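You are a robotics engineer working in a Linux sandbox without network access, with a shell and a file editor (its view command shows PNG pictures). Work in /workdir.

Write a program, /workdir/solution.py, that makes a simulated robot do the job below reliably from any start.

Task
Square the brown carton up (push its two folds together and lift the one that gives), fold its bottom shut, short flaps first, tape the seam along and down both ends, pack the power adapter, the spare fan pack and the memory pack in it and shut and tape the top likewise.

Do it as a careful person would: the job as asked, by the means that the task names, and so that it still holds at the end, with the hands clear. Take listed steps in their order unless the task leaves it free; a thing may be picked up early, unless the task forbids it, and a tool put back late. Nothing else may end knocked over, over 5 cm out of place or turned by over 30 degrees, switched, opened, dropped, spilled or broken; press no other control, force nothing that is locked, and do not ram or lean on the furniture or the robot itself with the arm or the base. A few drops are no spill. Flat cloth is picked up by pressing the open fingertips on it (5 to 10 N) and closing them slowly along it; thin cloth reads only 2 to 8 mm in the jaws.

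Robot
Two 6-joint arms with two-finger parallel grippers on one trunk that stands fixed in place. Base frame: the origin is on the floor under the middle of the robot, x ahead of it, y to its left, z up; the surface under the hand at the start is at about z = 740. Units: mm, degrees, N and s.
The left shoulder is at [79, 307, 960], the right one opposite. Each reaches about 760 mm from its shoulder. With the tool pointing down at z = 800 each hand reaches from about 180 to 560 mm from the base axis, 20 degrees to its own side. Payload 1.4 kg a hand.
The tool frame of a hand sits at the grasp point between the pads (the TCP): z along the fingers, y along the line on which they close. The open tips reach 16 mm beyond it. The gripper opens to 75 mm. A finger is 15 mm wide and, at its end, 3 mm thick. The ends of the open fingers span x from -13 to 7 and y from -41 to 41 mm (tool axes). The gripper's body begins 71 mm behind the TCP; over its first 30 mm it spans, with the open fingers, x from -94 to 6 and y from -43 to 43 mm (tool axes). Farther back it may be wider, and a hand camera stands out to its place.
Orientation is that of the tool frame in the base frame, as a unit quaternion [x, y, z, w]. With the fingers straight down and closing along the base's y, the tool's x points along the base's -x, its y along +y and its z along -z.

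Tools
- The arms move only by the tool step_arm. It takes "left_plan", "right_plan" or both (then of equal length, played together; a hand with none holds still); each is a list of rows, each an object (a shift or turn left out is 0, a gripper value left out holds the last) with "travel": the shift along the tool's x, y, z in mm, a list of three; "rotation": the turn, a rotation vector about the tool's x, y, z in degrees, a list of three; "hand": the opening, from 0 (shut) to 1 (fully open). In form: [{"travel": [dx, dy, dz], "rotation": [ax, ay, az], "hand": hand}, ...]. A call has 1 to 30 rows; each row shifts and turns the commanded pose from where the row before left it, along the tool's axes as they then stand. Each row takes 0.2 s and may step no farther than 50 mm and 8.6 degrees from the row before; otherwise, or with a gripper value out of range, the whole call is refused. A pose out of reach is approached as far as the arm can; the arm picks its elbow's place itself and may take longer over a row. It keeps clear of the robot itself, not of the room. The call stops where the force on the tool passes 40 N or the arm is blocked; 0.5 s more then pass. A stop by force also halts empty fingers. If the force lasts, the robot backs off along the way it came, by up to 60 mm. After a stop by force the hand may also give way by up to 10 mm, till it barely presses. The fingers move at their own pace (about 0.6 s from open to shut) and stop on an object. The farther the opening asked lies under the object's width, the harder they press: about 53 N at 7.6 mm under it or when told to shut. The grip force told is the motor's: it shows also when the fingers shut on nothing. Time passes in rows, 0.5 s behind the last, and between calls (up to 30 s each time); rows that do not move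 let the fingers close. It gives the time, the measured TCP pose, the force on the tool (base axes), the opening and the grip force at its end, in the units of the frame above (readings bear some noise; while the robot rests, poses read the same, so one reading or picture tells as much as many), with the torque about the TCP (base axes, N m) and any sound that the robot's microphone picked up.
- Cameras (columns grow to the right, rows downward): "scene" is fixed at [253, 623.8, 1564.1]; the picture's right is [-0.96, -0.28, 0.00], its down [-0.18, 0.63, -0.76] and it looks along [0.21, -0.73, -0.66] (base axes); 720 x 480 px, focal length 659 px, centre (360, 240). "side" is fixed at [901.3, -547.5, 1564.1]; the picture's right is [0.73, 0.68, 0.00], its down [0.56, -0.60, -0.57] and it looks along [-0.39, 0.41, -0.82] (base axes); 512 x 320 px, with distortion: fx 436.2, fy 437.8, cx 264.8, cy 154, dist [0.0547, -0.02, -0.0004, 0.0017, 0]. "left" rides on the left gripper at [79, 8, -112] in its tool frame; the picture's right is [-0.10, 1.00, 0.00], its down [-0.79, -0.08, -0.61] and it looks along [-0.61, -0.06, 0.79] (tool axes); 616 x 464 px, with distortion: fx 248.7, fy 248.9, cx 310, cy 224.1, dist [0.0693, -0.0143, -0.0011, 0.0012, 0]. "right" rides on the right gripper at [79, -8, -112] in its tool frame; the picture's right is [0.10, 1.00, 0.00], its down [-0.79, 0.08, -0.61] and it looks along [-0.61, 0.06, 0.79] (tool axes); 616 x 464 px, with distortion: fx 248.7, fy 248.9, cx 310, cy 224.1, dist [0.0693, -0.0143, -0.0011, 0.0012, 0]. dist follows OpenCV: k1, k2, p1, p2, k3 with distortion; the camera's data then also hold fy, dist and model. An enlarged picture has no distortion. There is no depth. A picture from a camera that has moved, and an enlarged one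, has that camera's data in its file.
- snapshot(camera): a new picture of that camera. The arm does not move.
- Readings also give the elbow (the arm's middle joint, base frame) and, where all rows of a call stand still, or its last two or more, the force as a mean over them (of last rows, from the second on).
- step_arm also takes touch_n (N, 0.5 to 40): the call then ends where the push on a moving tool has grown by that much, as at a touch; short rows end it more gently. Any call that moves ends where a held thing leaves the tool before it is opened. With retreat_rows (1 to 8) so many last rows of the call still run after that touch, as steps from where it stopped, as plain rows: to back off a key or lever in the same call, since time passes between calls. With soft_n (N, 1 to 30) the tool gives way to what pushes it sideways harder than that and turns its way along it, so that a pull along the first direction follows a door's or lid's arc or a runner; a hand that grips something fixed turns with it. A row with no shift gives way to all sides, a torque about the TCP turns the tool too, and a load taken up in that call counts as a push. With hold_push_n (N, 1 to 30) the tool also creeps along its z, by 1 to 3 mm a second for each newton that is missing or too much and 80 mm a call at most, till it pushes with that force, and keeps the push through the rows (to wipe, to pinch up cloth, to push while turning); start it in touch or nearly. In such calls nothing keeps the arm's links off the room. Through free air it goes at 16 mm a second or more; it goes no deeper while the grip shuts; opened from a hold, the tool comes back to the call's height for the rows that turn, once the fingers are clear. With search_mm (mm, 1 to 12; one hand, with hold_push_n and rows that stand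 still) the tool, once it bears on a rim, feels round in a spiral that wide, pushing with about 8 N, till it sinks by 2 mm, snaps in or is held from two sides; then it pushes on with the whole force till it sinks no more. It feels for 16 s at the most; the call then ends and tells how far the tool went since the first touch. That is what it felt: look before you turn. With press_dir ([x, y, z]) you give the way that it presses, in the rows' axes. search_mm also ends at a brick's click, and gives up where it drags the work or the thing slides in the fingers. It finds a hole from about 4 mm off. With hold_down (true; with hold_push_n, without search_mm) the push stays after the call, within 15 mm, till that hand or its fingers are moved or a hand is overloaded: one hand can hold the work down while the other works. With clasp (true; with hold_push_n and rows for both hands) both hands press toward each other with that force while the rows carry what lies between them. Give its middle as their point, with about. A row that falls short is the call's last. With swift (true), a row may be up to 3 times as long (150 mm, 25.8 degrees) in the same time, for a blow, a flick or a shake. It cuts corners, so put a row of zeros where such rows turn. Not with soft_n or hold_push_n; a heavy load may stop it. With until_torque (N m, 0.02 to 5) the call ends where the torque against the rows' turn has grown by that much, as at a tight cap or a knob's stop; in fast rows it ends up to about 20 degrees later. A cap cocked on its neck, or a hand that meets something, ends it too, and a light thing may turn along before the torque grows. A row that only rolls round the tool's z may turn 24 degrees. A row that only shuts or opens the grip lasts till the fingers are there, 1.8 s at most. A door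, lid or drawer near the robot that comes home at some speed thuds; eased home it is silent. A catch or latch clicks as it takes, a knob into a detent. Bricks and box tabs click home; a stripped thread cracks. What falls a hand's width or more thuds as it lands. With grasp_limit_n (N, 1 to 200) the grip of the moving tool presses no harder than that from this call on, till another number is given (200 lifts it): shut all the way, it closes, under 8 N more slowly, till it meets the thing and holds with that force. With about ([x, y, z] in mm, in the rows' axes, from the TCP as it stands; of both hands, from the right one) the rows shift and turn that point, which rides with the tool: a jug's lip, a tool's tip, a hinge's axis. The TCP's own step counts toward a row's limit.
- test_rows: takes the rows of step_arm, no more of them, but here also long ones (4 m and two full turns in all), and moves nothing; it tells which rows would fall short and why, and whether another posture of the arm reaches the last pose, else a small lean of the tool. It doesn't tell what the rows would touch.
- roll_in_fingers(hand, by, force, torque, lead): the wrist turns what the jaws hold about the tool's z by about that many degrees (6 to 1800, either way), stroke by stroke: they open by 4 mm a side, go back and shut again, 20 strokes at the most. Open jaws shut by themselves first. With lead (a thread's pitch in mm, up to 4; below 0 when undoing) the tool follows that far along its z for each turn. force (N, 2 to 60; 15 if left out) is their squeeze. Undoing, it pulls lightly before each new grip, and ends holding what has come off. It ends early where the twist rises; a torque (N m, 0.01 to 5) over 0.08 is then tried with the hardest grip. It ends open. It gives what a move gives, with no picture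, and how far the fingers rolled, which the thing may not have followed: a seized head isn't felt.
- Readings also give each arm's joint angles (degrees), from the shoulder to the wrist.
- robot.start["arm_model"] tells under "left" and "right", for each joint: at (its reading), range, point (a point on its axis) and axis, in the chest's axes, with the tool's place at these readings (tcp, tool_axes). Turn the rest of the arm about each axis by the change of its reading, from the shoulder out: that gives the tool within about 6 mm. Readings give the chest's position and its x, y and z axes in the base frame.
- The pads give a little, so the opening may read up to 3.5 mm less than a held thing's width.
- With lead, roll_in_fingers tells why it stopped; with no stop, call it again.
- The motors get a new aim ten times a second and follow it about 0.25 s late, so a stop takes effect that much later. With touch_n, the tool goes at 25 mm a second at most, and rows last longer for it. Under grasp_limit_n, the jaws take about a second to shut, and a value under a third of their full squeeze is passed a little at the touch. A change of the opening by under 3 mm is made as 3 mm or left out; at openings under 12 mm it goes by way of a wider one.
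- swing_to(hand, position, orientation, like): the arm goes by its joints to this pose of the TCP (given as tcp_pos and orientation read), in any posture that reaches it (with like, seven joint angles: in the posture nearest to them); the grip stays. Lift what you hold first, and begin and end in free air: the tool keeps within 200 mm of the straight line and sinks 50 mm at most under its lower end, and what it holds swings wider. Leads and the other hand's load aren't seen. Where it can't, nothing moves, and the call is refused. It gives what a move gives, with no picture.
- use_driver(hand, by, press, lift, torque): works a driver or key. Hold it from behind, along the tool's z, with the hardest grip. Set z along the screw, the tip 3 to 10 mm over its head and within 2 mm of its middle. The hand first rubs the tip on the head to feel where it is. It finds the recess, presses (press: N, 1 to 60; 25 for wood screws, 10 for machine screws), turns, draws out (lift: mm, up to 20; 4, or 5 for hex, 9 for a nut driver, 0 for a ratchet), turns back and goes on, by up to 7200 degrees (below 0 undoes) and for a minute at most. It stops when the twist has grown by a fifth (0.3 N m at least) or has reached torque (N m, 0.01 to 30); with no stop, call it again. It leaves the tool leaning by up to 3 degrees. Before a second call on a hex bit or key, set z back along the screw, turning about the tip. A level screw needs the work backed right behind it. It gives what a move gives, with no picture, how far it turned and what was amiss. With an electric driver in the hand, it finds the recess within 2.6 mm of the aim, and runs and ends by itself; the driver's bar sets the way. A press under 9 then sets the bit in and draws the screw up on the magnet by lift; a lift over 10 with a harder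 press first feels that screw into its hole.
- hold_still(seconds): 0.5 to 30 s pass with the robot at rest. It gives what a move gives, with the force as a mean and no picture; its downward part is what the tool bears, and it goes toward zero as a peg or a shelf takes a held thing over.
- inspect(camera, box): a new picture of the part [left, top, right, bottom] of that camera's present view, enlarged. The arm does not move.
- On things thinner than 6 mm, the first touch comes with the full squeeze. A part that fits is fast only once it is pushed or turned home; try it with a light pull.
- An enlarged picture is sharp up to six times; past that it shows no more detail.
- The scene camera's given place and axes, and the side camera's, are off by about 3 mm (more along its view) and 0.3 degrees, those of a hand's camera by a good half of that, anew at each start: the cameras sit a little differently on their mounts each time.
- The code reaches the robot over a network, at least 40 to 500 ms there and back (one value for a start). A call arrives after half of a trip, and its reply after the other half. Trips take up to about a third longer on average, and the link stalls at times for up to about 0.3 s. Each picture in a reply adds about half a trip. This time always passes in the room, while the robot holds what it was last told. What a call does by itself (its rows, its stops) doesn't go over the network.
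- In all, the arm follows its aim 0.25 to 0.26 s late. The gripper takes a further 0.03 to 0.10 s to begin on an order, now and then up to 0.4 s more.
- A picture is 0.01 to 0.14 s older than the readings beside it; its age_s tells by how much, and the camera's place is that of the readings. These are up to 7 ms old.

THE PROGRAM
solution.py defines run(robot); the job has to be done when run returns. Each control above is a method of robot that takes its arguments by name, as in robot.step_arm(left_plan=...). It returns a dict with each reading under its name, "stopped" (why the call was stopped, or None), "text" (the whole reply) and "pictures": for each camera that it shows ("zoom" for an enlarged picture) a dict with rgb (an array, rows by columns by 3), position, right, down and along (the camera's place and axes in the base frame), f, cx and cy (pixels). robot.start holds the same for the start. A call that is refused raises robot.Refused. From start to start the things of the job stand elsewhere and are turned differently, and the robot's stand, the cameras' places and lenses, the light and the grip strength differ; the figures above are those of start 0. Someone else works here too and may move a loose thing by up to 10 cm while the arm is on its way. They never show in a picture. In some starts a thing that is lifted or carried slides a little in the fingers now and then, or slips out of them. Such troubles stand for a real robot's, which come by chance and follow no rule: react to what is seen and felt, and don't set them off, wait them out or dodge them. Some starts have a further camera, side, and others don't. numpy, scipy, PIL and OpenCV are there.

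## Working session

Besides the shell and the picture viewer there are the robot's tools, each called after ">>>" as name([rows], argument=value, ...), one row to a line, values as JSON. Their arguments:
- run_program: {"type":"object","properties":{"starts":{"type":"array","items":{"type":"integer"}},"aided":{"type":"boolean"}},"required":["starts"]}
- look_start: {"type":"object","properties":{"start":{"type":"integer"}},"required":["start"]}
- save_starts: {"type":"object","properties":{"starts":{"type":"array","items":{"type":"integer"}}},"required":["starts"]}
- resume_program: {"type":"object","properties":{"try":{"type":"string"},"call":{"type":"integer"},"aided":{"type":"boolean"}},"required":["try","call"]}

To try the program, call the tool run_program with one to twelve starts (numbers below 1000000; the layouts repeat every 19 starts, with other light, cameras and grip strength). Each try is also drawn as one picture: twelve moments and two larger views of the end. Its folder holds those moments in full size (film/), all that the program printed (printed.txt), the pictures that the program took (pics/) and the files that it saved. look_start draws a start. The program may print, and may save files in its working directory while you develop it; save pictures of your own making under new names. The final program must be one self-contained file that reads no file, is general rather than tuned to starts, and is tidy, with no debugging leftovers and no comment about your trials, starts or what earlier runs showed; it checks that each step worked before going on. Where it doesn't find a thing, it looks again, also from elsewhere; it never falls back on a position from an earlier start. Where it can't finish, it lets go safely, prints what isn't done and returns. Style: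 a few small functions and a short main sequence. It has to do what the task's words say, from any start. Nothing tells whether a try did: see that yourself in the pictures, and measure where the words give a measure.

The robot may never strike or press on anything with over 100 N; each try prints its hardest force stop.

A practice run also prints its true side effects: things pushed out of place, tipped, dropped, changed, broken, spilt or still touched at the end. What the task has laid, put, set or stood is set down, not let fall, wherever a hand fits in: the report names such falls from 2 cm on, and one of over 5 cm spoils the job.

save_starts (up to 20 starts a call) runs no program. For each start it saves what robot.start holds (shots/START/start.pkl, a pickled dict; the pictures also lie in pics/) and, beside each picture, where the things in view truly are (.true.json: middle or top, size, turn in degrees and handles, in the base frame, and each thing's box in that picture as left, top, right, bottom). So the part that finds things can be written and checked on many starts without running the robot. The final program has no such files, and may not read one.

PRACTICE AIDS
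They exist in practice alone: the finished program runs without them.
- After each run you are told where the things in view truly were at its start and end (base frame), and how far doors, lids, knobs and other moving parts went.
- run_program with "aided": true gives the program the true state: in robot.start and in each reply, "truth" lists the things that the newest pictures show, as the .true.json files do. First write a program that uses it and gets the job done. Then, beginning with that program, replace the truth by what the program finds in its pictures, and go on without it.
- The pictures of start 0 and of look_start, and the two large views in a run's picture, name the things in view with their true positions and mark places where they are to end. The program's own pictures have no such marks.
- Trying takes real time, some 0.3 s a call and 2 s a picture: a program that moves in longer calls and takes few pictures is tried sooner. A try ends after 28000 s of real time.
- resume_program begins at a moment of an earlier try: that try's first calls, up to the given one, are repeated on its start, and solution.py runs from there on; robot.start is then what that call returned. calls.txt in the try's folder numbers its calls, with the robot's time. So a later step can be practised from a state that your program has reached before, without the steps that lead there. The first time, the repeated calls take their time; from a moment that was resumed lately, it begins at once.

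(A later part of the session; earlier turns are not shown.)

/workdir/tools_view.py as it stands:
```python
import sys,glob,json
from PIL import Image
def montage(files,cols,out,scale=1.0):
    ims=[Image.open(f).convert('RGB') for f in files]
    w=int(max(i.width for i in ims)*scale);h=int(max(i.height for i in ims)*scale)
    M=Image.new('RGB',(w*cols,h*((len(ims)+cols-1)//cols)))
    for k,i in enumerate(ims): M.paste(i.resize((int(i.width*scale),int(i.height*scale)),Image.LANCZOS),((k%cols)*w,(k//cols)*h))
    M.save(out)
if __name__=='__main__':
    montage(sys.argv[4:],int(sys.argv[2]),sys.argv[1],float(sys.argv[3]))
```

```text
truly, parts that move: brown carton front bottom flap turns from 90 (shut) to 0 (open) degrees: 0 at the start, -5.4 to 90.4 on the way, 90 at the end; brown carton back bottom flap turns from 90 (shut) to 0 (open) degrees: 0 at the start, -12.5 to 90.3 on the way, 90 at the end; brown carton left bottom flap turns from 90 (shut) to 0 (open) degrees: 0 at the start, 0 to 172 on the way, 90.2 at the end; brown carton right bottom flap turns from 90 (shut) to 0 (open) degrees: -0 at the start, -0 to 101 on the way, 89.7 at the end; brown carton back wall turns from 90 (shut) to 0 (open) degrees: 178 at the start, 45 to 178 on the way, 92.3 at the end; brown carton left wall turns from 90 (shut) to 0 (open) degrees: 2 at the start, 2 to 135 on the way, 87.7 at the end; brown carton right wall turns from 90 (shut) to 0 (open) degrees: 2 at the start, 2 to 135 on the way, 87.7 at the end; brown carton front top flap turns from 90 (shut) to 0 (open) degrees: 0 at the start, -9.3 to 90.3 on the way, 90.3 at the end
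The carton is packed and taped.

start 146: the program ran to its end; ended at 1080 s after 493 calls; force stops 0; side effects: none; picture: runs/107_start146/film.png
truly, at the start (base frame, mm): brown carton middle [468.0, -108.0, 750.0], turned -90.0 degrees; power adapter middle [545.0, 80.0, 763.0], turned 82.0 degrees; brown carton inside top [428.0, -108.0, 826.0], turned -90.0 degrees; spare fan pack middle [398.0, 91.0, 761.0], turned -164.0 degrees; memory pack middle [461.0, 189.0, 758.0], turned 108.0 degrees; brown carton back bottom flap middle [383.0, -258.0, 759.0], turned to 0.0 degrees (shut 90.0, open 0.0); brown carton front bottom flap middle [384.0, -108.0, 750.0], turned to 0.0 degrees (shut 90.0, open 0.0); brown carton left bottom flap middle [388.0, -73.0, 756.0], turned to 0.0 degrees (shut 90.0, open 0.0); brown carton back wall middle [467.0, -258.0, 759.0], turned to 178.0 degrees (shut 90.0, open 0.0); grey work board middle [497.0, -183.0, 744.0], turned -90.0 degrees; brown carton left wall middle [468.0, -73.0, 756.0], turned to 2.0 degrees (shut 90.0, open 0.0); brown carton back top flap middle [551.0, -258.0, 759.0], turned to 0.0 degrees (shut 90.0, open 0.0); brown carton front top flap middle [551.0, -108.0, 750.0], turned to 0.0 degrees (shut 90.0, open 0.0); brown carton left top flap middle [548.0, -73.0, 756.0], turned to 0.0 degrees (shut 90.0, open 0.0); red tape gun middle [492.0, -492.0, 777.0], turned 6.0 degrees
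truly, at the end (base frame, mm): brown carton middle [486.0, -70.0, 795.0], turned -47.0 degrees; power adapter middle [427.0, -184.0, 770.0], turned 43.0 degrees; brown carton inside top [429.0, -122.0, 756.0], turned -47.0 degrees; spare fan pack middle [493.0, -143.0, 768.0], turned -136.0 degrees; memory pack middle [481.0, -149.0, 791.0], turned 42.0 degrees; brown carton back wall middle [375.0, -177.0, 795.0], turned to 91.3 degrees (shut 90.0, open 0.0); brown carton back top flap middle [403.0, -151.0, 841.0], turned to 90.2 degrees (shut 90.0, open 0.0); red tape gun middle [490.0, -494.0, 777.0], turned 5.0 degrees; brown carton right top flap middle [480.0, -178.0, 837.0], turned to 90.0 degrees (shut 90.0, open 0.0); brown carton right wall middle [506.0, -206.0, 795.0], turned to 88.7 degrees (shut 90.0, open 0.0); brown carton back bottom flap middle [403.0, -151.0, 750.0], turned to 90.0 degrees (shut 90.0, open 0.0); brown carton left top flap middle [381.0, -69.0, 836.0], turned to 91.3 degrees (shut 90.0, open 0.0); brown carton front top flap middle [458.0, -96.0, 841.0], turned to 90.3 degrees (shut 90.0, open 0.0); grey work board middle [498.0, -184.0, 744.0], turned -90.0 degrees; brown carton left wall middle [354.0, -41.0, 795.0], turned to 88.7 degrees (shut 90.0, open 0.0); brown carton left bottom flap middle [381.0, -69.0, 755.0], turned to 91.7 degrees (shut 90.0, open 0.0)
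truly, parts that move: brown carton back bottom flap turns from 90 (shut) to 0 (open) degrees: 0 at the start, -12.6 to 90.3 on the way, 90 at the end; brown carton front bottom flap turns from 90 (shut) to 0 (open) degrees: 0 at the start, -3.4 to 90.5 on the way, 90 at the end; brown carton left bottom flap turns from 90 (shut) to 0 (open) degrees: 0 at the start, 0 to 172 on the way, 91.7 at the end; brown carton back wall turns from 90 (shut) to 0 (open) degrees: 178 at the start, 45 to 178 on the way, 91.3 at the end; brown carton left wall turns from 90 (shut) to 0 (open) degrees: 2 at the start, 2 to 135 on the way, 88.7 at the end; brown carton back top flap turns from 90 (shut) to 0 (open) degrees: 0 at the start, -0.2 to 90.4 on the way, 90.2 at the end; brown carton front top flap turns from 90 (shut) to 0 (open) degrees: 0 at the start, -11.8 to 90.3 on the way, 90.3 at the end; brown carton left top flap turns from 90 (shut) to 0 (open) degrees: 0 at the start, 0 to 171 on the way, 91.3 at the end
Trouble: the power adapter slipped out of the left hand.
The carton is packed and taped.

start 147: the program ran to its end; ended at 1438 s after 599 calls; force stops 0; side effects: none; picture: runs/107_start147/film.png
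truly, at the start (base frame, mm): brown carton middle [480.0, -155.0, 750.0], turned -90.0 degrees; power adapter middle [550.0, 10.0, 763.0], turned 119.0 degrees; brown carton inside top [440.0, -155.0, 826.0], turned -90.0 degrees; spare fan pack middle [359.0, 22.0, 761.0], turned 127.0 degrees; memory pack middle [514.0, 159.0, 758.0], turned -58.0 degrees; brown carton left bottom flap middle [400.0, -120.0, 756.0], turned to 0.0 degrees (shut 90.0, open 0.0); brown carton front bottom flap middle [396.0, -155.0, 750.0], turned to 0.0 degrees (shut 90.0, open 0.0); brown carton back bottom flap middle [396.0, -305.0, 759.0], turned to 0.0 degrees (shut 90.0, open 0.0); brown carton left wall middle [480.0, -120.0, 756.0], turned to 2.0 degrees (shut 90.0, open 0.0); brown carton right bottom flap middle [400.0, -340.0, 752.0], turned to -0.0 degrees (shut 90.0, open 0.0); brown carton back wall middle [480.0, -305.0, 759.0], turned to 178.0 degrees (shut 90.0, open 0.0); grey work board middle [510.0, -230.0, 744.0], turned -90.0 degrees; brown carton right wall middle [480.0, -340.0, 752.0], turned to 2.0 degrees (shut 90.0, open 0.0); brown carton left top flap middle [560.0, -120.0, 756.0], turned to 0.0 degrees (shut 90.0, open 0.0); brown carton front top flap middle [564.0, -155.0, 750.0], turned to 0.0 degrees (shut 90.0, open 0.0); brown carton back top flap middle [564.0, -305.0, 759.0], turned to 0.0 degrees (shut 90.0, open 0.0)
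truly, at the end (base frame, mm): brown carton middle [499.0, -57.0, 795.0], turned -48.0 degrees; power adapter middle [434.0, -169.0, 770.0], turned 43.0 degrees; brown carton inside top [442.0, -109.0, 756.0], turned -48.0 degrees; spare fan pack middle [505.0, -131.0, 768.0], turned -137.0 degrees; memory pack middle [496.0, -133.0, 791.0], turned -138.0 degrees; brown carton back wall middle [385.0, -161.0, 795.0], turned to 90.2 degrees (shut 90.0, open 0.0); brown carton back top flap middle [413.0, -135.0, 841.0], turned to 90.2 degrees (shut 90.0, open 0.0); brown carton right top flap middle [491.0, -164.0, 837.0], turned to 89.9 degrees (shut 90.0, open 0.0); red tape gun middle [506.0, -544.0, 777.0], turned 5.0 degrees; brown carton right wall middle [517.0, -192.0, 795.0], turned to 89.8 degrees (shut 90.0, open 0.0); grey work board middle [511.0, -231.0, 744.0], turned -90.0 degrees; brown carton back bottom flap middle [413.0, -135.0, 750.0], turned to 90.0 degrees (shut 90.0, open 0.0); brown carton right bottom flap middle [491.0, -164.0, 753.0], turned to 89.7 degrees (shut 90.0, open 0.0); brown carton left top flap middle [392.0, -55.0, 832.0], turned to 97.2 degrees (shut 90.0, open 0.0); brown carton front top flap middle [470.0, -83.0, 841.0], turned to 90.3 degrees (shut 90.0, open 0.0); brown carton left wall middle [367.0, -27.0, 795.0], turned to 89.8 degrees (shut 90.0, open 0.0)
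truly, parts that move: brown carton left bottom flap turns from 90 (shut) to 0 (open) degrees: 0 at the start, 0 to 172 on the way, 91.7 at the end; brown carton front bottom flap turns from 90 (shut) to 0 (open) degrees: 0 at the start, -4.2 to 90.6 on the way, 90 at the end; brown carton back bottom flap turns from 90 (shut) to 0 (open) degrees: 0 at the start, -12.4 to 90.3 on the way, 90 at the end; brown carton left wall turns from 90 (shut) to 0 (open) degrees: 2 at the start, 2 to 135 on the way, 89.8 at the end; brown carton right bottom flap turns from 90 (shut) to 0 (open) degrees: -0 at the start, -0 to 102.2 on the way, 89.7 at the end; brown carton back wall turns from 90 (shut) to 0 (open) degrees: 178 at the start, 45 to 178 on the way, 90.2 at the end; brown carton right wall turns from 90 (shut) to 0 (open) degrees: 2 at the start, 2 to 135 on the way, 89.8 at the end; brown carton left top flap turns from 90 (shut) to 0 (open) degrees: 0 at the start, 0 to 170.4 on the way, 97.2 at the end
Trouble: the tape gun slipped out of the right hand.
The carton is packed and taped.

start 148: the program ran to its end; ended at 1250 s after 493 calls; force stops 0; side effects: none; picture: runs/107_start148/film.png
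truly, at the start (base frame, mm): brown carton middle [375.0, -129.0, 750.0], turned -90.0 degrees; power adapter middle [526.0, 106.0, 763.0], turned -71.0 degrees; brown carton inside top [335.0, -129.0, 826.0], turned -90.0 degrees; spare fan pack middle [302.0, 67.0, 761.0], turned -155.0 degrees; memory pack middle [419.0, 240.0, 757.0], turned -104.0 degrees; brown carton left bottom flap middle [295.0, -94.0, 756.0], turned to 0.0 degrees (shut 90.0, open 0.0); brown carton front bottom flap middle [291.0, -129.0, 750.0], turned to 0.0 degrees (shut 90.0, open 0.0); brown carton left wall middle [375.0, -93.0, 756.0], turned to 2.0 degrees (shut 90.0, open 0.0); grey work board middle [405.0, -203.0, 744.0], turned -90.0 degrees; brown carton left top flap middle [455.0, -93.0, 756.0], turned to 0.0 degrees (shut 90.0, open 0.0); brown carton back bottom flap middle [292.0, -279.0, 759.0], turned to 0.0 degrees (shut 90.0, open 0.0); brown carton front top flap middle [459.0, -128.0, 750.0], turned to 0.0 degrees (shut 90.0, open 0.0); brown carton back wall middle [375.0, -278.0, 759.0], turned to 178.0 degrees (shut 90.0, open 0.0); brown carton right bottom flap middle [296.0, -314.0, 752.0], turned to -0.0 degrees (shut 90.0, open 0.0); brown carton right wall middle [376.0, -314.0, 752.0], turned to 2.0 degrees (shut 90.0, open 0.0); brown carton back top flap middle [459.0, -278.0, 759.0], turned to 0.0 degrees (shut 90.0, open 0.0)
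truly, at the end (base frame, mm): brown carton middle [479.0, -70.0, 795.0], turned -48.0 degrees; power adapter middle [417.0, -185.0, 770.0], turned -136.0 degrees; brown carton inside top [422.0, -122.0, 756.0], turned -48.0 degrees; spare fan pack middle [486.0, -145.0, 768.0], turned -137.0 degrees; memory pack middle [474.0, -149.0, 791.0], turned -137.0 degrees; red tape gun middle [401.0, -511.0, 777.0], turned 6.0 degrees; brown carton back wall middle [366.0, -174.0, 795.0], turned to 90.5 degrees (shut 90.0, open 0.0); brown carton back top flap middle [394.0, -149.0, 841.0], turned to 90.2 degrees (shut 90.0, open 0.0); brown carton right top flap middle [472.0, -177.0, 837.0], turned to 89.9 degrees (shut 90.0, open 0.0); grey work board middle [406.0, -204.0, 744.0], turned -90.0 degrees; brown carton right wall middle [498.0, -205.0, 795.0], turned to 89.5 degrees (shut 90.0, open 0.0); brown carton back bottom flap middle [394.0, -148.0, 750.0], turned to 90.0 degrees (shut 90.0, open 0.0); brown carton front top flap middle [451.0, -96.0, 841.0], turned to 90.3 degrees (shut 90.0, open 0.0); brown carton left top flap middle [373.0, -67.0, 834.0], turned to 94.7 degrees (shut 90.0, open 0.0); brown carton left wall middle [347.0, -39.0, 795.0], turned to 89.5 degrees (shut 90.0, open 0.0); brown carton left bottom flap middle [373.0, -67.0, 755.0], turned to 92.5 degrees (shut 90.0, open 0.0)
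truly, parts that move: brown carton left bottom flap turns from 90 (shut) to 0 (open) degrees: 0 at the start, 0 to 172 on the way, 92.5 at the end; brown carton front bottom flap turns from 90 (shut) to 0 (open) degrees: 0 at the start, -4.5 to 90.6 on the way, 90 at the end; brown carton left wall turns from 90 (shut) to 0 (open) degrees: 2 at the start, 2 to 135 on the way, 89.5 at the end; brown carton left top flap turns from 90 (shut) to 0 (open) degrees: 0 at the start, 0 to 171.7 on the way, 94.7 at the end; brown carton back bottom flap turns from 90 (shut) to 0 (open) degrees: 0 at the start, -13.1 to 90.3 on the way, 90 at the end; brown carton front top flap turns from 90 (shut) to 0 (open) degrees: 0 at the start, -12.3 to 90.3 on the way, 90.3 at the end; brown carton back wall turns from 90 (shut) to 0 (open) degrees: 178 at the start, 45 to 178 on the way, 90.5 at the end; brown carton right bottom flap turns from 90 (shut) to 0 (open) degrees: -0 at the start, -0 to 99.1 on the way, 89.7 at the end
The carton is packed and taped.

start 149: the program ran to its end; ended at 1485 s after 640 calls; force stops 0; side effects: none; picture: runs/107_start149/film.png
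truly, at the start (base frame, mm): brown carton middle [529.0, -128.0, 750.0], turned -95.0 degrees; power adapter middle [643.0, 33.0, 763.0], turned -86.0 degrees; brown carton inside top [490.0, -125.0, 826.0], turned -95.0 degrees; spare fan pack middle [667.0, 137.0, 761.0], turned 150.0 degrees; memory pack middle [549.0, 171.0, 758.0], turned -50.0 degrees; brown carton back bottom flap middle [432.0, -270.0, 759.0], turned to 0.0 degrees (shut 90.0, open 0.0); brown carton front bottom flap middle [445.0, -121.0, 750.0], turned to 0.0 degrees (shut 90.0, open 0.0); brown carton right bottom flap middle [432.0, -305.0, 752.0], turned to -0.0 degrees (shut 90.0, open 0.0); brown carton left bottom flap middle [453.0, -86.0, 756.0], turned to 0.0 degrees (shut 90.0, open 0.0); brown carton back wall middle [515.0, -278.0, 759.0], turned to 178.0 degrees (shut 90.0, open 0.0); brown carton right wall middle [512.0, -313.0, 752.0], turned to 2.0 degrees (shut 90.0, open 0.0); brown carton left wall middle [532.0, -93.0, 756.0], turned to 2.0 degrees (shut 90.0, open 0.0); grey work board middle [554.0, -230.0, 744.0], turned -89.0 degrees; brown carton back top flap middle [599.0, -285.0, 759.0], turned to 0.0 degrees (shut 90.0, open 0.0); brown carton front top flap middle [612.0, -136.0, 750.0], turned to 0.0 degrees (shut 90.0, open 0.0); brown carton right top flap middle [592.0, -320.0, 752.0], turned to -0.0 degrees (shut 90.0, open 0.0)
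truly, at the end (base frame, mm): brown carton middle [542.0, -32.0, 795.0], turned -48.0 degrees; power adapter middle [486.0, -147.0, 770.0], turned -137.0 degrees; brown carton inside top [485.0, -84.0, 756.0], turned -48.0 degrees; spare fan pack middle [555.0, -109.0, 768.0], turned 42.0 degrees; memory pack middle [543.0, -112.0, 791.0], turned 43.0 degrees; brown carton back wall middle [431.0, -139.0, 795.0], turned to 91.8 degrees (shut 90.0, open 0.0); brown carton back top flap middle [460.0, -113.0, 841.0], turned to 90.2 degrees (shut 90.0, open 0.0); red tape gun middle [553.0, -543.0, 777.0], turned 6.0 degrees; brown carton right top flap middle [535.0, -141.0, 837.0], turned to 90.0 degrees (shut 90.0, open 0.0); grey work board middle [555.0, -231.0, 744.0], turned -89.0 degrees; brown carton right wall middle [562.0, -169.0, 795.0], turned to 88.2 degrees (shut 90.0, open 0.0); brown carton back bottom flap middle [460.0, -113.0, 750.0], turned to 90.0 degrees (shut 90.0, open 0.0); brown carton left top flap middle [438.0, -30.0, 836.0], turned to 92.4 degrees (shut 90.0, open 0.0); brown carton front top flap middle [514.0, -58.0, 841.0], turned to 90.3 degrees (shut 90.0, open 0.0)
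truly, parts that move: brown carton back bottom flap turns from 90 (shut) to 0 (open) degrees: 0 at the start, -11.1 to 90.3 on the way, 90 at the end; brown carton front bottom flap turns from 90 (shut) to 0 (open) degrees: 0 at the start, -1 to 90.5 on the way, 90 at the end; brown carton right bottom flap turns from 90 (shut) to 0 (open) degrees: -0 at the start, -0 to 103.6 on the way, 89.7 at the end; brown carton left bottom flap turns from 90 (shut) to 0 (open) degrees: 0 at the start, 0 to 172 on the way, 92.9 at the end; brown carton back wall turns from 90 (shut) to 0 (open) degrees: 178 at the start, 45 to 178 on the way, 91.8 at the end; brown carton right wall turns from 90 (shut) to 0 (open) degrees: 2 at the start, 2 to 135 on the way, 88.2 at the end; brown carton left wall turns from 90 (shut) to 0 (open) degrees: 2 at the start, 2 to 135 on the way, 88.2 at the end; brown carton back top flap turns from 90 (shut) to 0 (open) degrees: 0 at the start, 0 to 90.6 on the way, 90.2 at the end
Trouble: the power adapter slipped out of the left hand.
Trouble: the power adapter lies where it cannot be gripped.
Trouble: the tape gun slipped out of the right hand.
The carton is packed and taped.

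start 150: the program ran to its end; ended at 556 s after 303 calls; force stops 0; side effects: none; picture: runs/107_start150/film.png
truly, at the start (base frame, mm): brown carton middle [380.0, -155.0, 750.0], turned -90.0 degrees; power adapter middle [521.0, 80.0, 763.0], turned 72.0 degrees; brown carton inside top [340.0, -155.0, 826.0], turned -90.0 degrees; spare fan pack middle [333.0, 8.0, 761.0], turned -106.0 degrees; memory pack middle [347.0, 149.0, 758.0], turned 93.0 degrees; brown carton back bottom flap middle [296.0, -305.0, 759.0], turned to 0.0 degrees (shut 90.0, open 0.0); brown carton back wall middle [380.0, -305.0, 759.0], turned to 178.0 degrees (shut 90.0, open 0.0); brown carton front bottom flap middle [296.0, -155.0, 750.0], turned to 0.0 degrees (shut 90.0, open 0.0); brown carton left bottom flap middle [300.0, -120.0, 756.0], turned to 0.0 degrees (shut 90.0, open 0.0); brown carton right bottom flap middle [300.0, -340.0, 752.0], turned to -0.0 degrees (shut 90.0, open 0.0); grey work board middle [410.0, -230.0, 744.0], turned -90.0 degrees; brown carton left wall middle [380.0, -120.0, 756.0], turned to 2.0 degrees (shut 90.0, open 0.0); brown carton right wall middle [380.0, -340.0, 752.0], turned to 2.0 degrees (shut 90.0, open 0.0); brown carton back top flap middle [464.0, -305.0, 759.0], turned to 0.0 degrees (shut 90.0, open 0.0); brown carton front top flap middle [464.0, -155.0, 750.0], turned to 0.0 degrees (shut 90.0, open 0.0); brown carton left top flap middle [460.0, -120.0, 756.0], turned to 0.0 degrees (shut 90.0, open 0.0)
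truly, at the end (base frame, mm): brown carton middle [380.0, -155.0, 750.0], turned -90.0 degrees; power adapter middle [521.0, 80.0, 763.0], turned 72.0 degrees; brown carton inside top [340.0, -155.0, 826.0], turned -90.0 degrees; spare fan pack middle [501.0, 25.0, 776.0], turned 168.0 degrees; memory pack middle [347.0, 149.0, 758.0], turned 93.0 degrees; brown carton right bottom flap middle [300.0, -340.0, 752.0], turned to -0.0 degrees (shut 90.0, open 0.0); brown carton back bottom flap middle [296.0, -305.0, 759.0], turned to 0.0 degrees (shut 90.0, open 0.0); brown carton right wall middle [380.0, -340.0, 752.0], turned to 2.0 degrees (shut 90.0, open 0.0); brown carton back wall middle [380.0, -305.0, 759.0], turned to 178.0 degrees (shut 90.0, open 0.0); red tape gun middle [406.0, -538.0, 777.0], turned 6.0 degrees; brown carton right top flap middle [460.0, -340.0, 752.0], turned to -0.0 degrees (shut 90.0, open 0.0); brown carton back top flap middle [464.0, -305.0, 759.0], turned to 0.0 degrees (shut 90.0, open 0.0); grey work board middle [410.0, -230.0, 744.0], turned -90.0 degrees; brown carton front bottom flap middle [296.0, -155.0, 750.0], turned to 0.0 degrees (shut 90.0, open 0.0); brown carton left bottom flap middle [300.0, -120.0, 756.0], turned to 0.0 degrees (shut 90.0, open 0.0); brown carton left wall middle [380.0, -120.0, 756.0], turned to 2.0 degrees (shut 90.0, open 0.0)
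truly, parts that move: brown carton back bottom flap turns from 90 (shut) to 0 (open) degrees: 0 at the start, 0 to 0 on the way, 0 at the end; brown carton back wall turns from 90 (shut) to 0 (open) degrees: 178 at the start, 178 to 178 on the way, 178 at the end; brown carton front bottom flap turns from 90 (shut) to 0 (open) degrees: 0 at the start, 0 to 0 on the way, 0 at the end; brown carton left bottom flap turns from 90 (shut) to 0 (open) degrees: 0 at the start, 0 to 0 on the way, 0 at the end; brown carton right bottom flap turns from 90 (shut) to 0 (open) degrees: -0 at the start, -0 to -0 on the way, -0 at the end; brown carton left wall turns from 90 (shut) to 0 (open) degrees: 2 at the start, 2 to 2 on the way, 2 at the end; brown carton right wall turns from 90 (shut) to 0 (open) degrees: 2 at the start, 2 to 2 on the way, 2 at the end; brown carton back top flap turns from 90 (shut) to 0 (open) degrees: 0 at the start, 0 to 0 on the way, 0 at the end
Trouble: the fan pack is not found.
Trouble: the power adapter lies where it cannot be gripped.
Trouble: the fan pack is not found.
Trouble: the fan pack is not found.
Trouble: the fan pack is not found.
Trouble: the fan pack is not found.
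Trouble: the fan pack is not found.
Not done: make room, square the carton up, fold its bottom shut, tape its bottom, turn it over, pack the power adapter, pack the fan pack, pack the memory pack, fold its top shut, tape its top.

start 151: the program ran to its end; ended at 1408 s after 593 calls; force stops 0; side effects: none; picture: runs/107_start151/film.png
truly, at the start (base frame, mm): brown carton middle [430.0, -105.0, 750.0], turned -90.0 degrees; power adapter middle [605.0, 129.0, 763.0], turned -88.0 degrees; brown carton inside top [390.0, -105.0, 826.0], turned -90.0 degrees; spare fan pack middle [354.0, 84.0, 761.0], turned -59.0 degrees; memory pack middle [545.0, 238.0, 758.0], turned -17.0 degrees; brown carton back bottom flap middle [346.0, -255.0, 759.0], turned to 0.0 degrees (shut 90.0, open 0.0); brown carton back wall middle [430.0, -255.0, 759.0], turned to 178.0 degrees (shut 90.0, open 0.0); brown carton front bottom flap middle [346.0, -105.0, 750.0], turned to 0.0 degrees (shut 90.0, open 0.0); brown carton right bottom flap middle [350.0, -290.0, 752.0], turned to -0.0 degrees (shut 90.0, open 0.0); brown carton left bottom flap middle [350.0, -70.0, 756.0], turned to 0.0 degrees (shut 90.0, open 0.0); grey work board middle [460.0, -180.0, 744.0], turned -90.0 degrees; brown carton right wall middle [430.0, -290.0, 752.0], turned to 2.0 degrees (shut 90.0, open 0.0); brown carton left wall middle [430.0, -70.0, 756.0], turned to 2.0 degrees (shut 90.0, open 0.0); brown carton back top flap middle [514.0, -255.0, 759.0], turned to 0.0 degrees (shut 90.0, open 0.0); brown carton right top flap middle [510.0, -290.0, 752.0], turned to -0.0 degrees (shut 90.0, open 0.0); brown carton front top flap middle [514.0, -105.0, 750.0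], turned to 0.0 degrees (shut 90.0, open 0.0)
truly, at the end (base frame, mm): brown carton middle [480.0, -69.0, 795.0], turned -48.0 degrees; power adapter middle [418.0, -183.0, 770.0], turned -136.0 degrees; brown carton inside top [424.0, -121.0, 756.0], turned -48.0 degrees; spare fan pack middle [485.0, -145.0, 768.0], turned -139.0 degrees; memory pack middle [479.0, -149.0, 791.0], turned -139.0 degrees; red tape gun middle [455.0, -489.0, 777.0], turned 5.0 degrees; brown carton back wall middle [367.0, -173.0, 795.0], turned to 90.5 degrees (shut 90.0, open 0.0); brown carton back top flap middle [396.0, -148.0, 841.0], turned to 90.2 degrees (shut 90.0, open 0.0); brown carton right top flap middle [473.0, -176.0, 837.0], turned to 89.9 degrees (shut 90.0, open 0.0); brown carton right wall middle [499.0, -204.0, 795.0], turned to 89.5 degrees (shut 90.0, open 0.0); brown carton back bottom flap middle [396.0, -148.0, 750.0], turned to 90.0 degrees (shut 90.0, open 0.0); grey work board middle [461.0, -181.0, 744.0], turned -90.0 degrees; brown carton right bottom flap middle [473.0, -176.0, 753.0], turned to 89.7 degrees (shut 90.0, open 0.0); brown carton front top flap middle [452.0, -95.0, 841.0], turned to 90.3 degrees (shut 90.0, open 0.0); brown carton left top flap middle [374.0, -66.0, 833.0], turned to 95.9 degrees (shut 90.0, open 0.0); brown carton left wall middle [348.0, -39.0, 795.0], turned to 89.5 degrees (shut 90.0, open 0.0)
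truly, parts that move: brown carton back bottom flap turns from 90 (shut) to 0 (open) degrees: 0 at the start, -17.3 to 90.3 on the way, 90 at the end; brown carton back wall turns from 90 (shut) to 0 (open) degrees: 178 at the start, 45 to 178 on the way, 90.5 at the end; brown carton front bottom flap turns from 90 (shut) to 0 (open) degrees: 0 at the start, -6.4 to 90.5 on the way, 90 at the end; brown carton right bottom flap turns from 90 (shut) to 0 (open) degrees: -0 at the start, -0 to 98.3 on the way, 89.7 at the end; brown carton left bottom flap turns from 90 (shut) to 0 (open) degrees: 0 at the start, 0 to 170.2 on the way, 89.7 at the end; brown carton right wall turns from 90 (shut) to 0 (open) degrees: 2 at the start, 2 to 135 on the way, 89.5 at the end; brown carton left wall turns from 90 (shut) to 0 (open) degrees: 2 at the start, 2 to 135 on the way, 89.5 at the end; brown carton back top flap turns from 90 (shut) to 0 (open) degrees: 0 at the start, 0 to 90.5 on the way, 90.2 at the end
Trouble: the fan pack slipped out of the left hand.
Trouble: the fan pack is not gripped.
The carton is packed and taped.

start 152: the program ran to its end; ended at 1318 s after 552 calls; force stops 0; side effects: none; picture: runs/107_start152/film.png
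truly, at the start (base frame, mm): brown carton middle [474.0, -205.0, 750.0], turned -90.0 degrees; power adapter middle [619.0, -30.0, 763.0], turned -39.0 degrees; brown carton inside top [434.0, -205.0, 826.0], turned -90.0 degrees; spare fan pack middle [492.0, 3.0, 761.0], turned -49.0 degrees; memory pack middle [507.0, 146.0, 758.0], turned -27.0 degrees; brown carton front bottom flap middle [390.0, -205.0, 750.0], turned to 0.0 degrees (shut 90.0, open 0.0); brown carton left bottom flap middle [394.0, -170.0, 756.0], turned to 0.0 degrees (shut 90.0, open 0.0); brown carton back bottom flap middle [391.0, -355.0, 759.0], turned to 0.0 degrees (shut 90.0, open 0.0); brown carton left wall middle [474.0, -170.0, 756.0], turned to 2.0 degrees (shut 90.0, open 0.0); brown carton back wall middle [474.0, -355.0, 759.0], turned to 178.0 degrees (shut 90.0, open 0.0); grey work board middle [504.0, -280.0, 744.0], turned -90.0 degrees; brown carton left top flap middle [554.0, -170.0, 756.0], turned to 0.0 degrees (shut 90.0, open 0.0); brown carton front top flap middle [558.0, -205.0, 750.0], turned to 0.0 degrees (shut 90.0, open 0.0); brown carton back top flap middle [558.0, -355.0, 759.0], turned to 0.0 degrees (shut 90.0, open 0.0)
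truly, at the end (base frame, mm): brown carton middle [492.0, -59.0, 795.0], turned -48.0 degrees; power adapter middle [437.0, -176.0, 770.0], turned -136.0 degrees; brown carton inside top [436.0, -111.0, 756.0], turned -48.0 degrees; spare fan pack middle [502.0, -133.0, 768.0], turned -139.0 degrees; memory pack middle [489.0, -137.0, 791.0], turned -137.0 degrees; brown carton back wall middle [382.0, -166.0, 795.0], turned to 91.9 degrees (shut 90.0, open 0.0); brown carton back top flap middle [410.0, -140.0, 841.0], turned to 90.2 degrees (shut 90.0, open 0.0); brown carton right top flap middle [486.0, -168.0, 837.0], turned to 90.0 degrees (shut 90.0, open 0.0); grey work board middle [505.0, -281.0, 744.0], turned -90.0 degrees; brown carton right wall middle [513.0, -195.0, 795.0], turned to 88.1 degrees (shut 90.0, open 0.0); red tape gun middle [503.0, -595.0, 777.0], turned 6.0 degrees; brown carton back bottom flap middle [410.0, -140.0, 750.0], turned to 90.0 degrees (shut 90.0, open 0.0); brown carton left top flap middle [388.0, -57.0, 834.0], turned to 94.8 degrees (shut 90.0, open 0.0); brown carton front top flap middle [464.0, -85.0, 841.0], turned to 90.3 degrees (shut 90.0, open 0.0); brown carton left wall middle [362.0, -30.0, 795.0], turned to 88.1 degrees (shut 90.0, open 0.0); brown carton left bottom flap middle [388.0, -57.0, 753.0], turned to 89.7 degrees (shut 90.0, open 0.0)
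truly, parts that move: brown carton front bottom flap turns from 90 (shut) to 0 (open) degrees: 0 at the start, -4.5 to 90.4 on the way, 90 at the end; brown carton left bottom flap turns from 90 (shut) to 0 (open) degrees: 0 at the start, 0 to 172 on the way, 89.7 at the end; brown carton back bottom flap turns from 90 (shut) to 0 (open) degrees: 0 at the start, -12.8 to 90.3 on the way, 90 at the end; brown carton left wall turns from 90 (shut) to 0 (open) degrees: 2 at the start, 2 to 135 on the way, 88.1 at the end; brown carton back wall turns from 90 (shut) to 0 (open) degrees: 178 at the start, 45 to 178 on the way, 91.9 at the end; brown carton left top flap turns from 90 (shut) to 0 (open) degrees: 0 at the start, 0 to 172 on the way, 94.8 at the end; brown carton front top flap turns from 90 (shut) to 0 (open) degrees: 0 at the start, -8.8 to 90.3 on the way, 90.3 at the end; brown carton back top flap turns from 90 (shut) to 0 (open) degrees: 0 at the start, -0.3 to 90.5 on the way, 90.2 at the end
Trouble: the power adapter slipped out of the left hand.
The carton is packed and taped.

start 153: the program ran to its end; ended at 1602 s after 607 calls; force stops 0; side effects: none; picture: runs/107_start153/film.png
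truly, at the start (base frame, mm): brown carton middle [430.0, -105.0, 750.0], turned -90.0 degrees; power adapter middle [510.0, 75.0, 763.0], turned 26.0 degrees; brown carton inside top [390.0, -105.0, 826.0], turned -90.0 degrees; spare fan pack middle [349.0, 150.0, 761.0], turned 178.0 degrees; memory pack middle [450.0, 245.0, 758.0], turned 96.0 degrees; brown carton back bottom flap middle [346.0, -255.0, 759.0], turned to 0.0 degrees (shut 90.0, open 0.0); brown carton front bottom flap middle [346.0, -105.0, 750.0], turned to 0.0 degrees (shut 90.0, open 0.0); brown carton back wall middle [430.0, -255.0, 759.0], turned to 178.0 degrees (shut 90.0, open 0.0); brown carton left bottom flap middle [350.0, -70.0, 756.0], turned to 0.0 degrees (shut 90.0, open 0.0); brown carton right bottom flap middle [350.0, -290.0, 752.0], turned to -0.0 degrees (shut 90.0, open 0.0); grey work board middle [460.0, -180.0, 744.0], turned -90.0 degrees; brown carton left wall middle [430.0, -70.0, 756.0], turned to 2.0 degrees (shut 90.0, open 0.0); brown carton right wall middle [430.0, -290.0, 752.0], turned to 2.0 degrees (shut 90.0, open 0.0); brown carton back top flap middle [514.0, -255.0, 759.0], turned to 0.0 degrees (shut 90.0, open 0.0); brown carton front top flap middle [514.0, -105.0, 750.0], turned to 0.0 degrees (shut 90.0, open 0.0); brown carton left top flap middle [510.0, -70.0, 756.0], turned to 0.0 degrees (shut 90.0, open 0.0)
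truly, at the end (base frame, mm): brown carton middle [479.0, -66.0, 795.0], turned -48.0 degrees; power adapter middle [424.0, -182.0, 770.0], turned 43.0 degrees; brown carton inside top [423.0, -118.0, 756.0], turned -48.0 degrees; spare fan pack middle [491.0, -143.0, 768.0], turned -138.0 degrees; memory pack middle [476.0, -148.0, 791.0], turned 41.0 degrees; red tape gun middle [452.0, -489.0, 777.0], turned 5.0 degrees; brown carton back wall middle [367.0, -171.0, 795.0], turned to 90.6 degrees (shut 90.0, open 0.0); brown carton back top flap middle [395.0, -145.0, 841.0], turned to 90.2 degrees (shut 90.0, open 0.0); brown carton right top flap middle [473.0, -173.0, 837.0], turned to 89.9 degrees (shut 90.0, open 0.0); brown carton right wall middle [499.0, -201.0, 795.0], turned to 89.4 degrees (shut 90.0, open 0.0); brown carton back bottom flap middle [395.0, -145.0, 750.0], turned to 90.0 degrees (shut 90.0, open 0.0); grey work board middle [461.0, -181.0, 744.0], turned -90.0 degrees; brown carton right bottom flap middle [473.0, -173.0, 753.0], turned to 89.7 degrees (shut 90.0, open 0.0); brown carton front top flap middle [451.0, -92.0, 841.0], turned to 90.3 degrees (shut 90.0, open 0.0); brown carton left top flap middle [374.0, -64.0, 836.0], turned to 91.7 degrees (shut 90.0, open 0.0); brown carton left wall middle [348.0, -36.0, 795.0], turned to 89.4 degrees (shut 90.0, open 0.0)
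truly, parts that move: brown carton back bottom flap turns from 90 (shut) to 0 (open) degrees: 0 at the start, -16.9 to 90.3 on the way, 90 at the end; brown carton front bottom flap turns from 90 (shut) to 0 (open) degrees: 0 at the start, -5.9 to 90.6 on the way, 90 at the end; brown carton back wall turns from 90 (shut) to 0 (open) degrees: 178 at the start, 45 to 178 on the way, 90.6 at the end; brown carton left bottom flap turns from 90 (shut) to 0 (open) degrees: 0 at the start, 0 to 171.5 on the way, 92.2 at the end; brown carton right bottom flap turns from 90 (shut) to 0 (open) degrees: -0 at the start, -0 to 99.8 on the way, 89.7 at the end; brown carton left wall turns from 90 (shut) to 0 (open) degrees: 2 at the start, 2 to 135 on the way, 89.4 at the end; brown carton right wall turns from 90 (shut) to 0 (open) degrees: 2 at the start, 2 to 135 on the way, 89.4 at the end; brown carton back top flap turns from 90 (shut) to 0 (open) degrees: 0 at the start, -1.6 to 90.4 on the way, 90.2 at the end
Trouble: a move was stopped: out of reach.
The carton is packed and taped.

start 154: the program ran to its end; ended at 855 s after 437 calls; force stops 0; side effects: none; picture: runs/107_start154/film.png
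truly, at the start (base frame, mm): brown carton middle [330.0, -55.0, 750.0], turned -90.0 degrees; power adapter middle [452.0, 132.0, 763.0], turned -87.0 degrees; brown carton inside top [290.0, -55.0, 826.0], turned -90.0 degrees; spare fan pack middle [217.0, 118.0, 761.0], turned -120.0 degrees; memory pack middle [444.0, 279.0, 758.0], turned 72.0 degrees; brown carton left wall middle [330.0, -20.0, 756.0], turned to 2.0 degrees (shut 90.0, open 0.0); grey work board middle [360.0, -130.0, 744.0], turned -90.0 degrees; brown carton front bottom flap middle [246.0, -55.0, 750.0], turned to 0.0 degrees (shut 90.0, open 0.0); brown carton left bottom flap middle [250.0, -20.0, 756.0], turned to 0.0 degrees (shut 90.0, open 0.0); brown carton back wall middle [330.0, -205.0, 759.0], turned to 178.0 degrees (shut 90.0, open 0.0); brown carton front top flap middle [414.0, -55.0, 750.0], turned to 0.0 degrees (shut 90.0, open 0.0); brown carton left top flap middle [410.0, -20.0, 756.0], turned to 0.0 degrees (shut 90.0, open 0.0); brown carton back bottom flap middle [246.0, -205.0, 759.0], turned to 0.0 degrees (shut 90.0, open 0.0); brown carton back top flap middle [414.0, -205.0, 759.0], turned to 0.0 degrees (shut 90.0, open 0.0); carton leaflet middle [675.0, 0.0, 873.0], turned -87.0 degrees; red tape gun middle [356.0, -438.0, 777.0], turned 6.0 degrees
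truly, at the end (base frame, mm): brown carton middle [437.0, -115.0, 903.0], turned -70.0 degrees; power adapter middle [460.0, 157.0, 763.0], turned -132.0 degrees; brown carton inside top [474.0, -101.0, 827.0], turned -70.0 degrees; spare fan pack middle [311.0, 177.0, 761.0], turned -45.0 degrees; memory pack middle [444.0, 279.0, 758.0], turned 72.0 degrees; red tape gun middle [355.0, -440.0, 777.0], turned 6.0 degrees; brown carton right top flap middle [401.0, -249.0, 827.0], turned to -0.0 degrees (shut 90.0, open 0.0); brown carton front top flap middle [358.0, -143.0, 903.0], turned to 0.9 degrees (shut 90.0, open 0.0); brown carton right wall middle [476.0, -221.0, 827.0], turned to 88.7 degrees (shut 90.0, open 0.0); brown carton right bottom flap middle [502.0, -171.0, 826.0], turned to 89.9 degrees (shut 90.0, open 0.0); brown carton back top flap middle [360.0, -146.0, 750.0], turned to 0.8 degrees (shut 90.0, open 0.0); grey work board middle [360.0, -130.0, 744.0], turned -90.0 degrees; brown carton front bottom flap middle [480.0, -99.0, 865.0], turned to 90.2 degrees (shut 90.0, open 0.0); brown carton left top flap middle [324.0, -38.0, 826.0], turned to 0.0 degrees (shut 90.0, open 0.0); brown carton back wall middle [438.0, -118.0, 750.0], turned to 91.3 degrees (shut 90.0, open 0.0); brown carton back bottom flap middle [481.0, -102.0, 788.0], turned to 90.2 degrees (shut 90.0, open 0.0)
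truly, parts that move: brown carton left wall turns from 90 (shut) to 0 (open) degrees: 2 at the start, 2 to 135 on the way, 88.7 at the end; brown carton front bottom flap turns from 90 (shut) to 0 (open) degrees: 0 at the start, -5.1 to 90.5 on the way, 90.2 at the end; brown carton left bottom flap turns from 90 (shut) to 0 (open) degrees: 0 at the start, 0 to 172 on the way, 90.9 at the end; brown carton back wall turns from 90 (shut) to 0 (open) degrees: 178 at the start, 45 to 178 on the way, 91.3 at the end; brown carton front top flap turns from 90 (shut) to 0 (open) degrees: 0 at the start, -0.8 to 1.9 on the way, 0.9 at the end; brown carton left top flap turns from 90 (shut) to 0 (open) degrees: 0 at the start, 0 to 0 on the way, 0 at the end; brown carton back bottom flap turns from 90 (shut) to 0 (open) degrees: 0 at the start, -13.7 to 90.3 on the way, 90.2 at the end; brown carton back top flap turns from 90 (shut) to 0 (open) degrees: 0 at the start, -0.4 to 2.8 on the way, 0.8 at the end
Trouble: the flap is not gripped.
Trouble: the flap is not gripped.
Trouble: the flap is not gripped.
Trouble: the flap is not gripped.
Trouble: the flap is not gripped.
Trouble: the flap is not gripped.
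Trouble: the flap is not gripped.
Not done: turn it over, pack the power adapter, pack the fan pack, pack the memory pack, fold its top shut, tape its top.
```

```bash
cd /workdir && ls runs/107_start150 runs/107_start150/pics | head -120 && cat pics.sh && sed -n 1,40p src/z_dbg.py
```

```text
runs/107_start150:
calls.txt
film
film.png
pics
printed.txt
solution.py

runs/107_start150/pics:
000_left.json
000_left.png
000_right.json
000_right.png
000_scene.json
000_scene.png
000_side.json
000_side.png
001_scene.json
001_scene.png
007_scene.json
007_scene.png
009_right.json
009_right.png
012_right.json
012_right.png
016_right.json
016_right.png
018_right.json
018_right.png
021_right.json
021_right.png
026_left.json
026_left.png
029_left.json
029_left.png
031_left.json
031_left.png
035_left.json
035_left.png
037_left.json
037_left.png
040_left.json
040_left.png
043_left.json
043_left.png
044_scene.json
044_scene.png
046_left.json
046_left.png
049_left.json
049_left.png
055_scene.json
055_scene.png
056_left.json
056_left.png
058_left.json
058_left.png
061_scene.json
061_scene.png
062_left.json
062_left.png
080_left.json
080_left.png
083_left.json
083_left.png
084_scene.json
084_scene.png
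088_left.json
088_left.png
092_left.json
092_left.png
093_scene.json
093_scene.png
095_left.json
095_left.png
098_left.json
098_left.png
099_scene.json
099_scene.png
101_left.json
101_left.png
103_left.json
103_left.png
104_scene.json
104_scene.png
116_left.json
116_left.png
118_scene.json
118_scene.png
119_left.json
119_left.png
121_left.json
121_left.png
123_left.json
123_left.png
124_scene.json
124_scene.png
126_left.json
126_left.png
130_left.json
130_left.png
131_scene.json
131_scene.png
133_left.json
133_left.png
144_left.json
144_left.png
148_left.json
148_left.png
155_left.json
155_left.png
157_left.json
157_left.png
158_scene.json
158_scene.png
160_left.json
160_left.png
163_left.json
163_left.png
164_scene.json
#!/bin/bash
# pics.sh start cols scale n1 n2 ...: montage of pictures of the newest try of that start
cd /workdir; d=$(ls -d runs/*start$1 | tail -1); c=$2; s=$3; shift 3; f=""
for n in "$@"; do f="$f $d/s$(printf %03d $n).jpg"; done
python3 tools_view.py v/a.png $c $s $f


# ================================================================ DEBUG (not in the final program)
import sys, builtins, glob, pickle, traceback, time
from PIL import Image
np.set_printoptions(precision=1, suppress=True, linewidth=220)
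_log = open('log.txt', 'w')
def log(*a):
    builtins.print(*a, file=_log, flush=True)
def print(*a):
    builtins.print(*a); log('PRINT', *a)
NAMES = {'fan pack': 'spare fan pack', 'power adapter': 'power adapter', 'memory pack': 'memory pack', 'tape gun': 'red tape gun', 'board': 'grey work board'}
class Counted:
    def __init__(self, robot, n=0):
        self._r, self.n, self.start, self.Refused = robot, n, robot.start, robot.Refused
    def __getattr__(self, k):
        f = getattr(self._r, k)
        def call(**a):
            self.n += 1
            r = f(**a)
            x = [l for l in r['text'].split('\n') if l and not l.startswith(('time', 'left_', 'right_', 'chest', 'left j', 'right j', 'taken', 'stops so', 'truth', 'picture', 'scene', 'left:', 'right:'))]
            if x and k == 'step_arm': log('      [%d]' % self.n, ' / '.join(x)[:200])
            return r
        return call
def ints(v): return ','.join('?' if x != x else str(int(round(x))) for x in v)
def truth(cell):
    return {t['name'].replace('brown carton ', ''): t for t in cell.last.get('truth') or []}
def carton_truth(cell):
    T = truth(cell)
    if 'brown carton' not in T: return None
    Zs = [unit(T[k]['axis']) for k in ('left wall', 'right wall', 'back wall') if k in T]
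    Xs = [s * unit(T[k]['axis']) for k, s in (('back bottom flap', -1), ('front bottom flap', 1), ('back top flap', 1), ('front top flap', -1)) if k in T]
    ws = [T[k]['now'] for k in ('left wall', 'right wall') if k in T] + [180 - T[k]['now'] for k in ('back wall',) if k in T]
    if not Zs or not Xs: return None
    R = aim(Zs[0], Xs[0]); w = np.mean(ws)
    C = pose(np.array(T['brown carton']['centre']) - 76.7 * R[:, 1] * sin(w) - 75 * R[:, 0] * cos(w), R)
    fl = [T.get(f'{a} {b} flap', {}).get('now', np.nan) for b in ('bottom', 'top') for a in ('left', 'right', 'front', 'back')]
    if R[2, 2] < -0.5:
        return C @ pose(R=rot(X, 180)), np.array([w - 90] + [fl[k] for k in (4, 5, 7, 6, 0, 1, 3, 2)])
    return C, np.array([90 - w] + fl)
```

View /workdir/runs/107_start150/film.png

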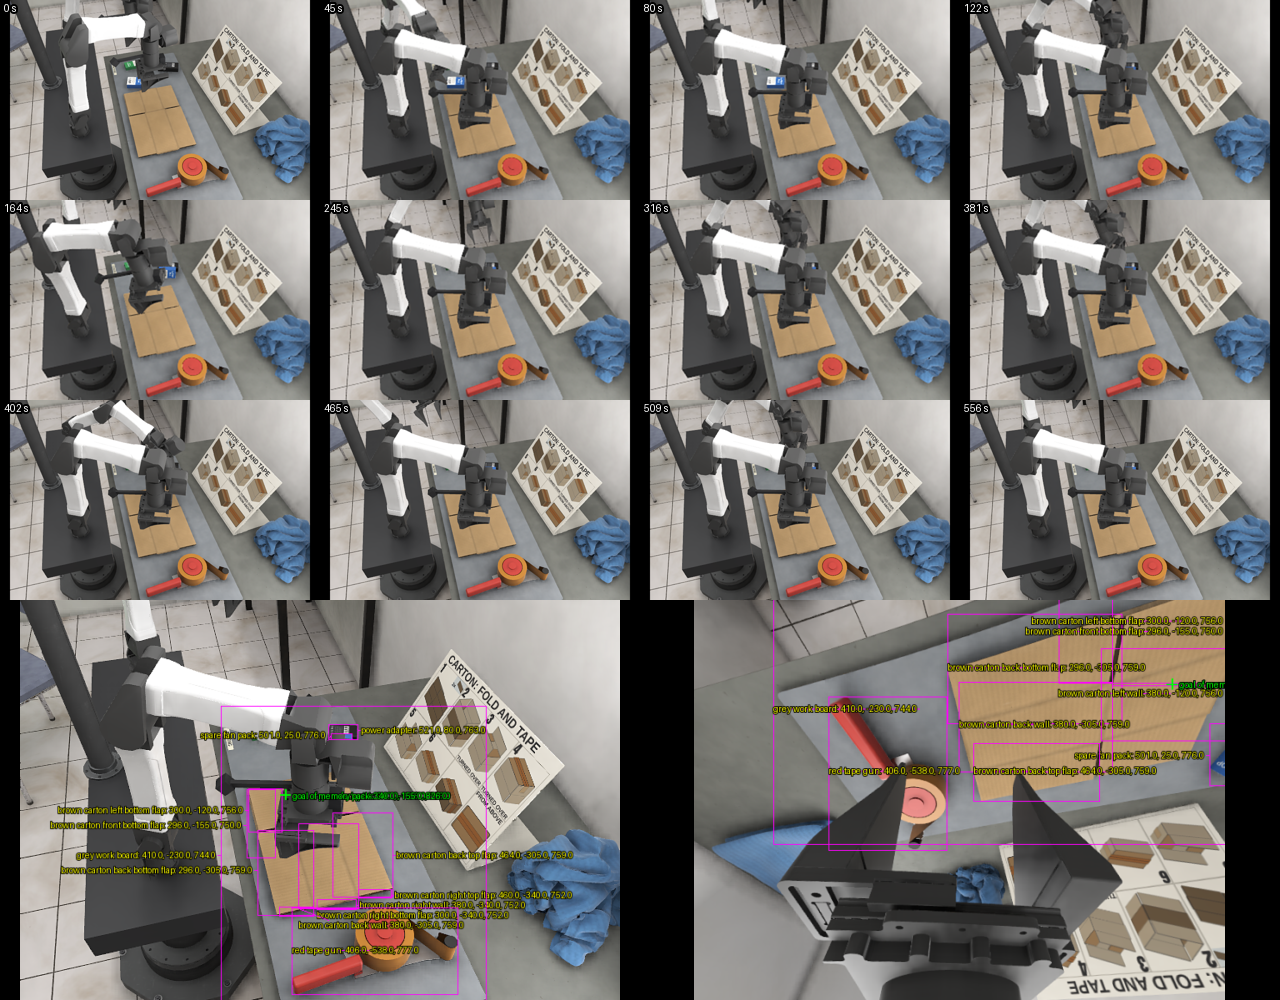

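```bash
cd /workdir && d=runs/107_start150/pics; python3 tools_view.py v/a.png 3 0.8 $d/046_left.png $d/049_left.png $d/056_left.png $d/058_left.png $d/062_left.png $d/080_left.png $d/083_left.png $d/088_left.png $d/084_scene.png; sed -n 44,84p runs/107_start150/calls.txt | cut -c1-200; cat dev/replay.py | head -80
```

```text
44 86.1 s snapshot
45 90.0 s step_arm
46 90.1 s snapshot
47 94.1 s step_arm
48 94.2 s snapshot
49 94.3 s snapshot
50 95.4 s step_arm
51 97.0 s step_arm
52 100.6 s step_arm
53 102.0 s step_arm
54 103.0 s step_arm
55 105.0 s step_arm
56 106.2 s step_arm
57 107.6 s step_arm
58 108.5 s step_arm
59 110.2 s step_arm
60 112.0 s step_arm
61 113.0 s step_arm
62 113.8 s swing_to
63 116.5 s step_arm
64 116.6 s snapshot
65 122.5 s step_arm
66 122.5 s snapshot
67 122.8 s snapshot
68 129.8 s step_arm
69 130.5 s step_arm
70 130.6 s snapshot
71 137.5 s step_arm
72 138.9 s step_arm
73 139.0 s snapshot
74 139.3 s snapshot
75 141.3 s step_arm
76 141.4 s snapshot
77 147.9 s step_arm
78 147.9 s snapshot
79 148.2 s snapshot
80 150.9 s step_arm
81 151.0 s snapshot
82 153.6 s step_arm
83 153.7 s snapshot
84 153.9 s snapshot
"""replay.py RUN n1 n2 ...: redo logged looks offline"""
import sys,os
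exec(open('/workdir/dev/lib.py').read())
os.chdir('/tmp'); _ov=overlay
src=open('/workdir/src/z_dbg.py').read(); exec(src[:src.index('_see, _update')]); print=builtins.print
def replay(f,verbose=True):
    d=load(f); st=d['state']; c=Cell(Counted(type('R',(),dict(start=st['cell']['last'],Refused=None)))); restore(c,st)
    t={i.name:i for i in [c.board,c.carton,c.gun]+c.packs}[d['thing']]; eye=c.scene if d['eye']=='scene' else c.arms[d['eye']]
    v=c.prepared(eye,d['picture']); fits=[]; F=Belief.fit
    def fit(self,view,thing,place,values):
        r=F(self,view,thing,place,values); fits.append((r,(place,values))); return r
    Belief.fit=fit; r=c.see(v,t,*d['args'],**d['options']); Belief.fit=F
    if verbose: print(f[-8:-4],t.name,[(round(a.share,2),a.count) for a,_ in fits],round(r,1),against_truth(t))
    if r>1e9 and fits:
        a,p=max(fits,key=lambda p:p[0].share*p[0].count); t.place,t.values=p; t.correct(a.change)
    return c,v,t,r
if __name__=='__main__':
    ims=[]
    for n in sys.argv[2:]:
        c,v,t,r=replay(glob.glob(f'/workdir/runs/{sys.argv[1]}*/s{int(n):03d}.pkl')[0])
        ims+=[overlay(v,[t],n),np.uint8(255*t.colours(v)[0]*(0.5+0.5*v.free))[...,None].repeat(3,2)]
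    sheet(ims,4 if len(ims)>2 else 2,0.75 if len(ims)>2 else 1.2)
```

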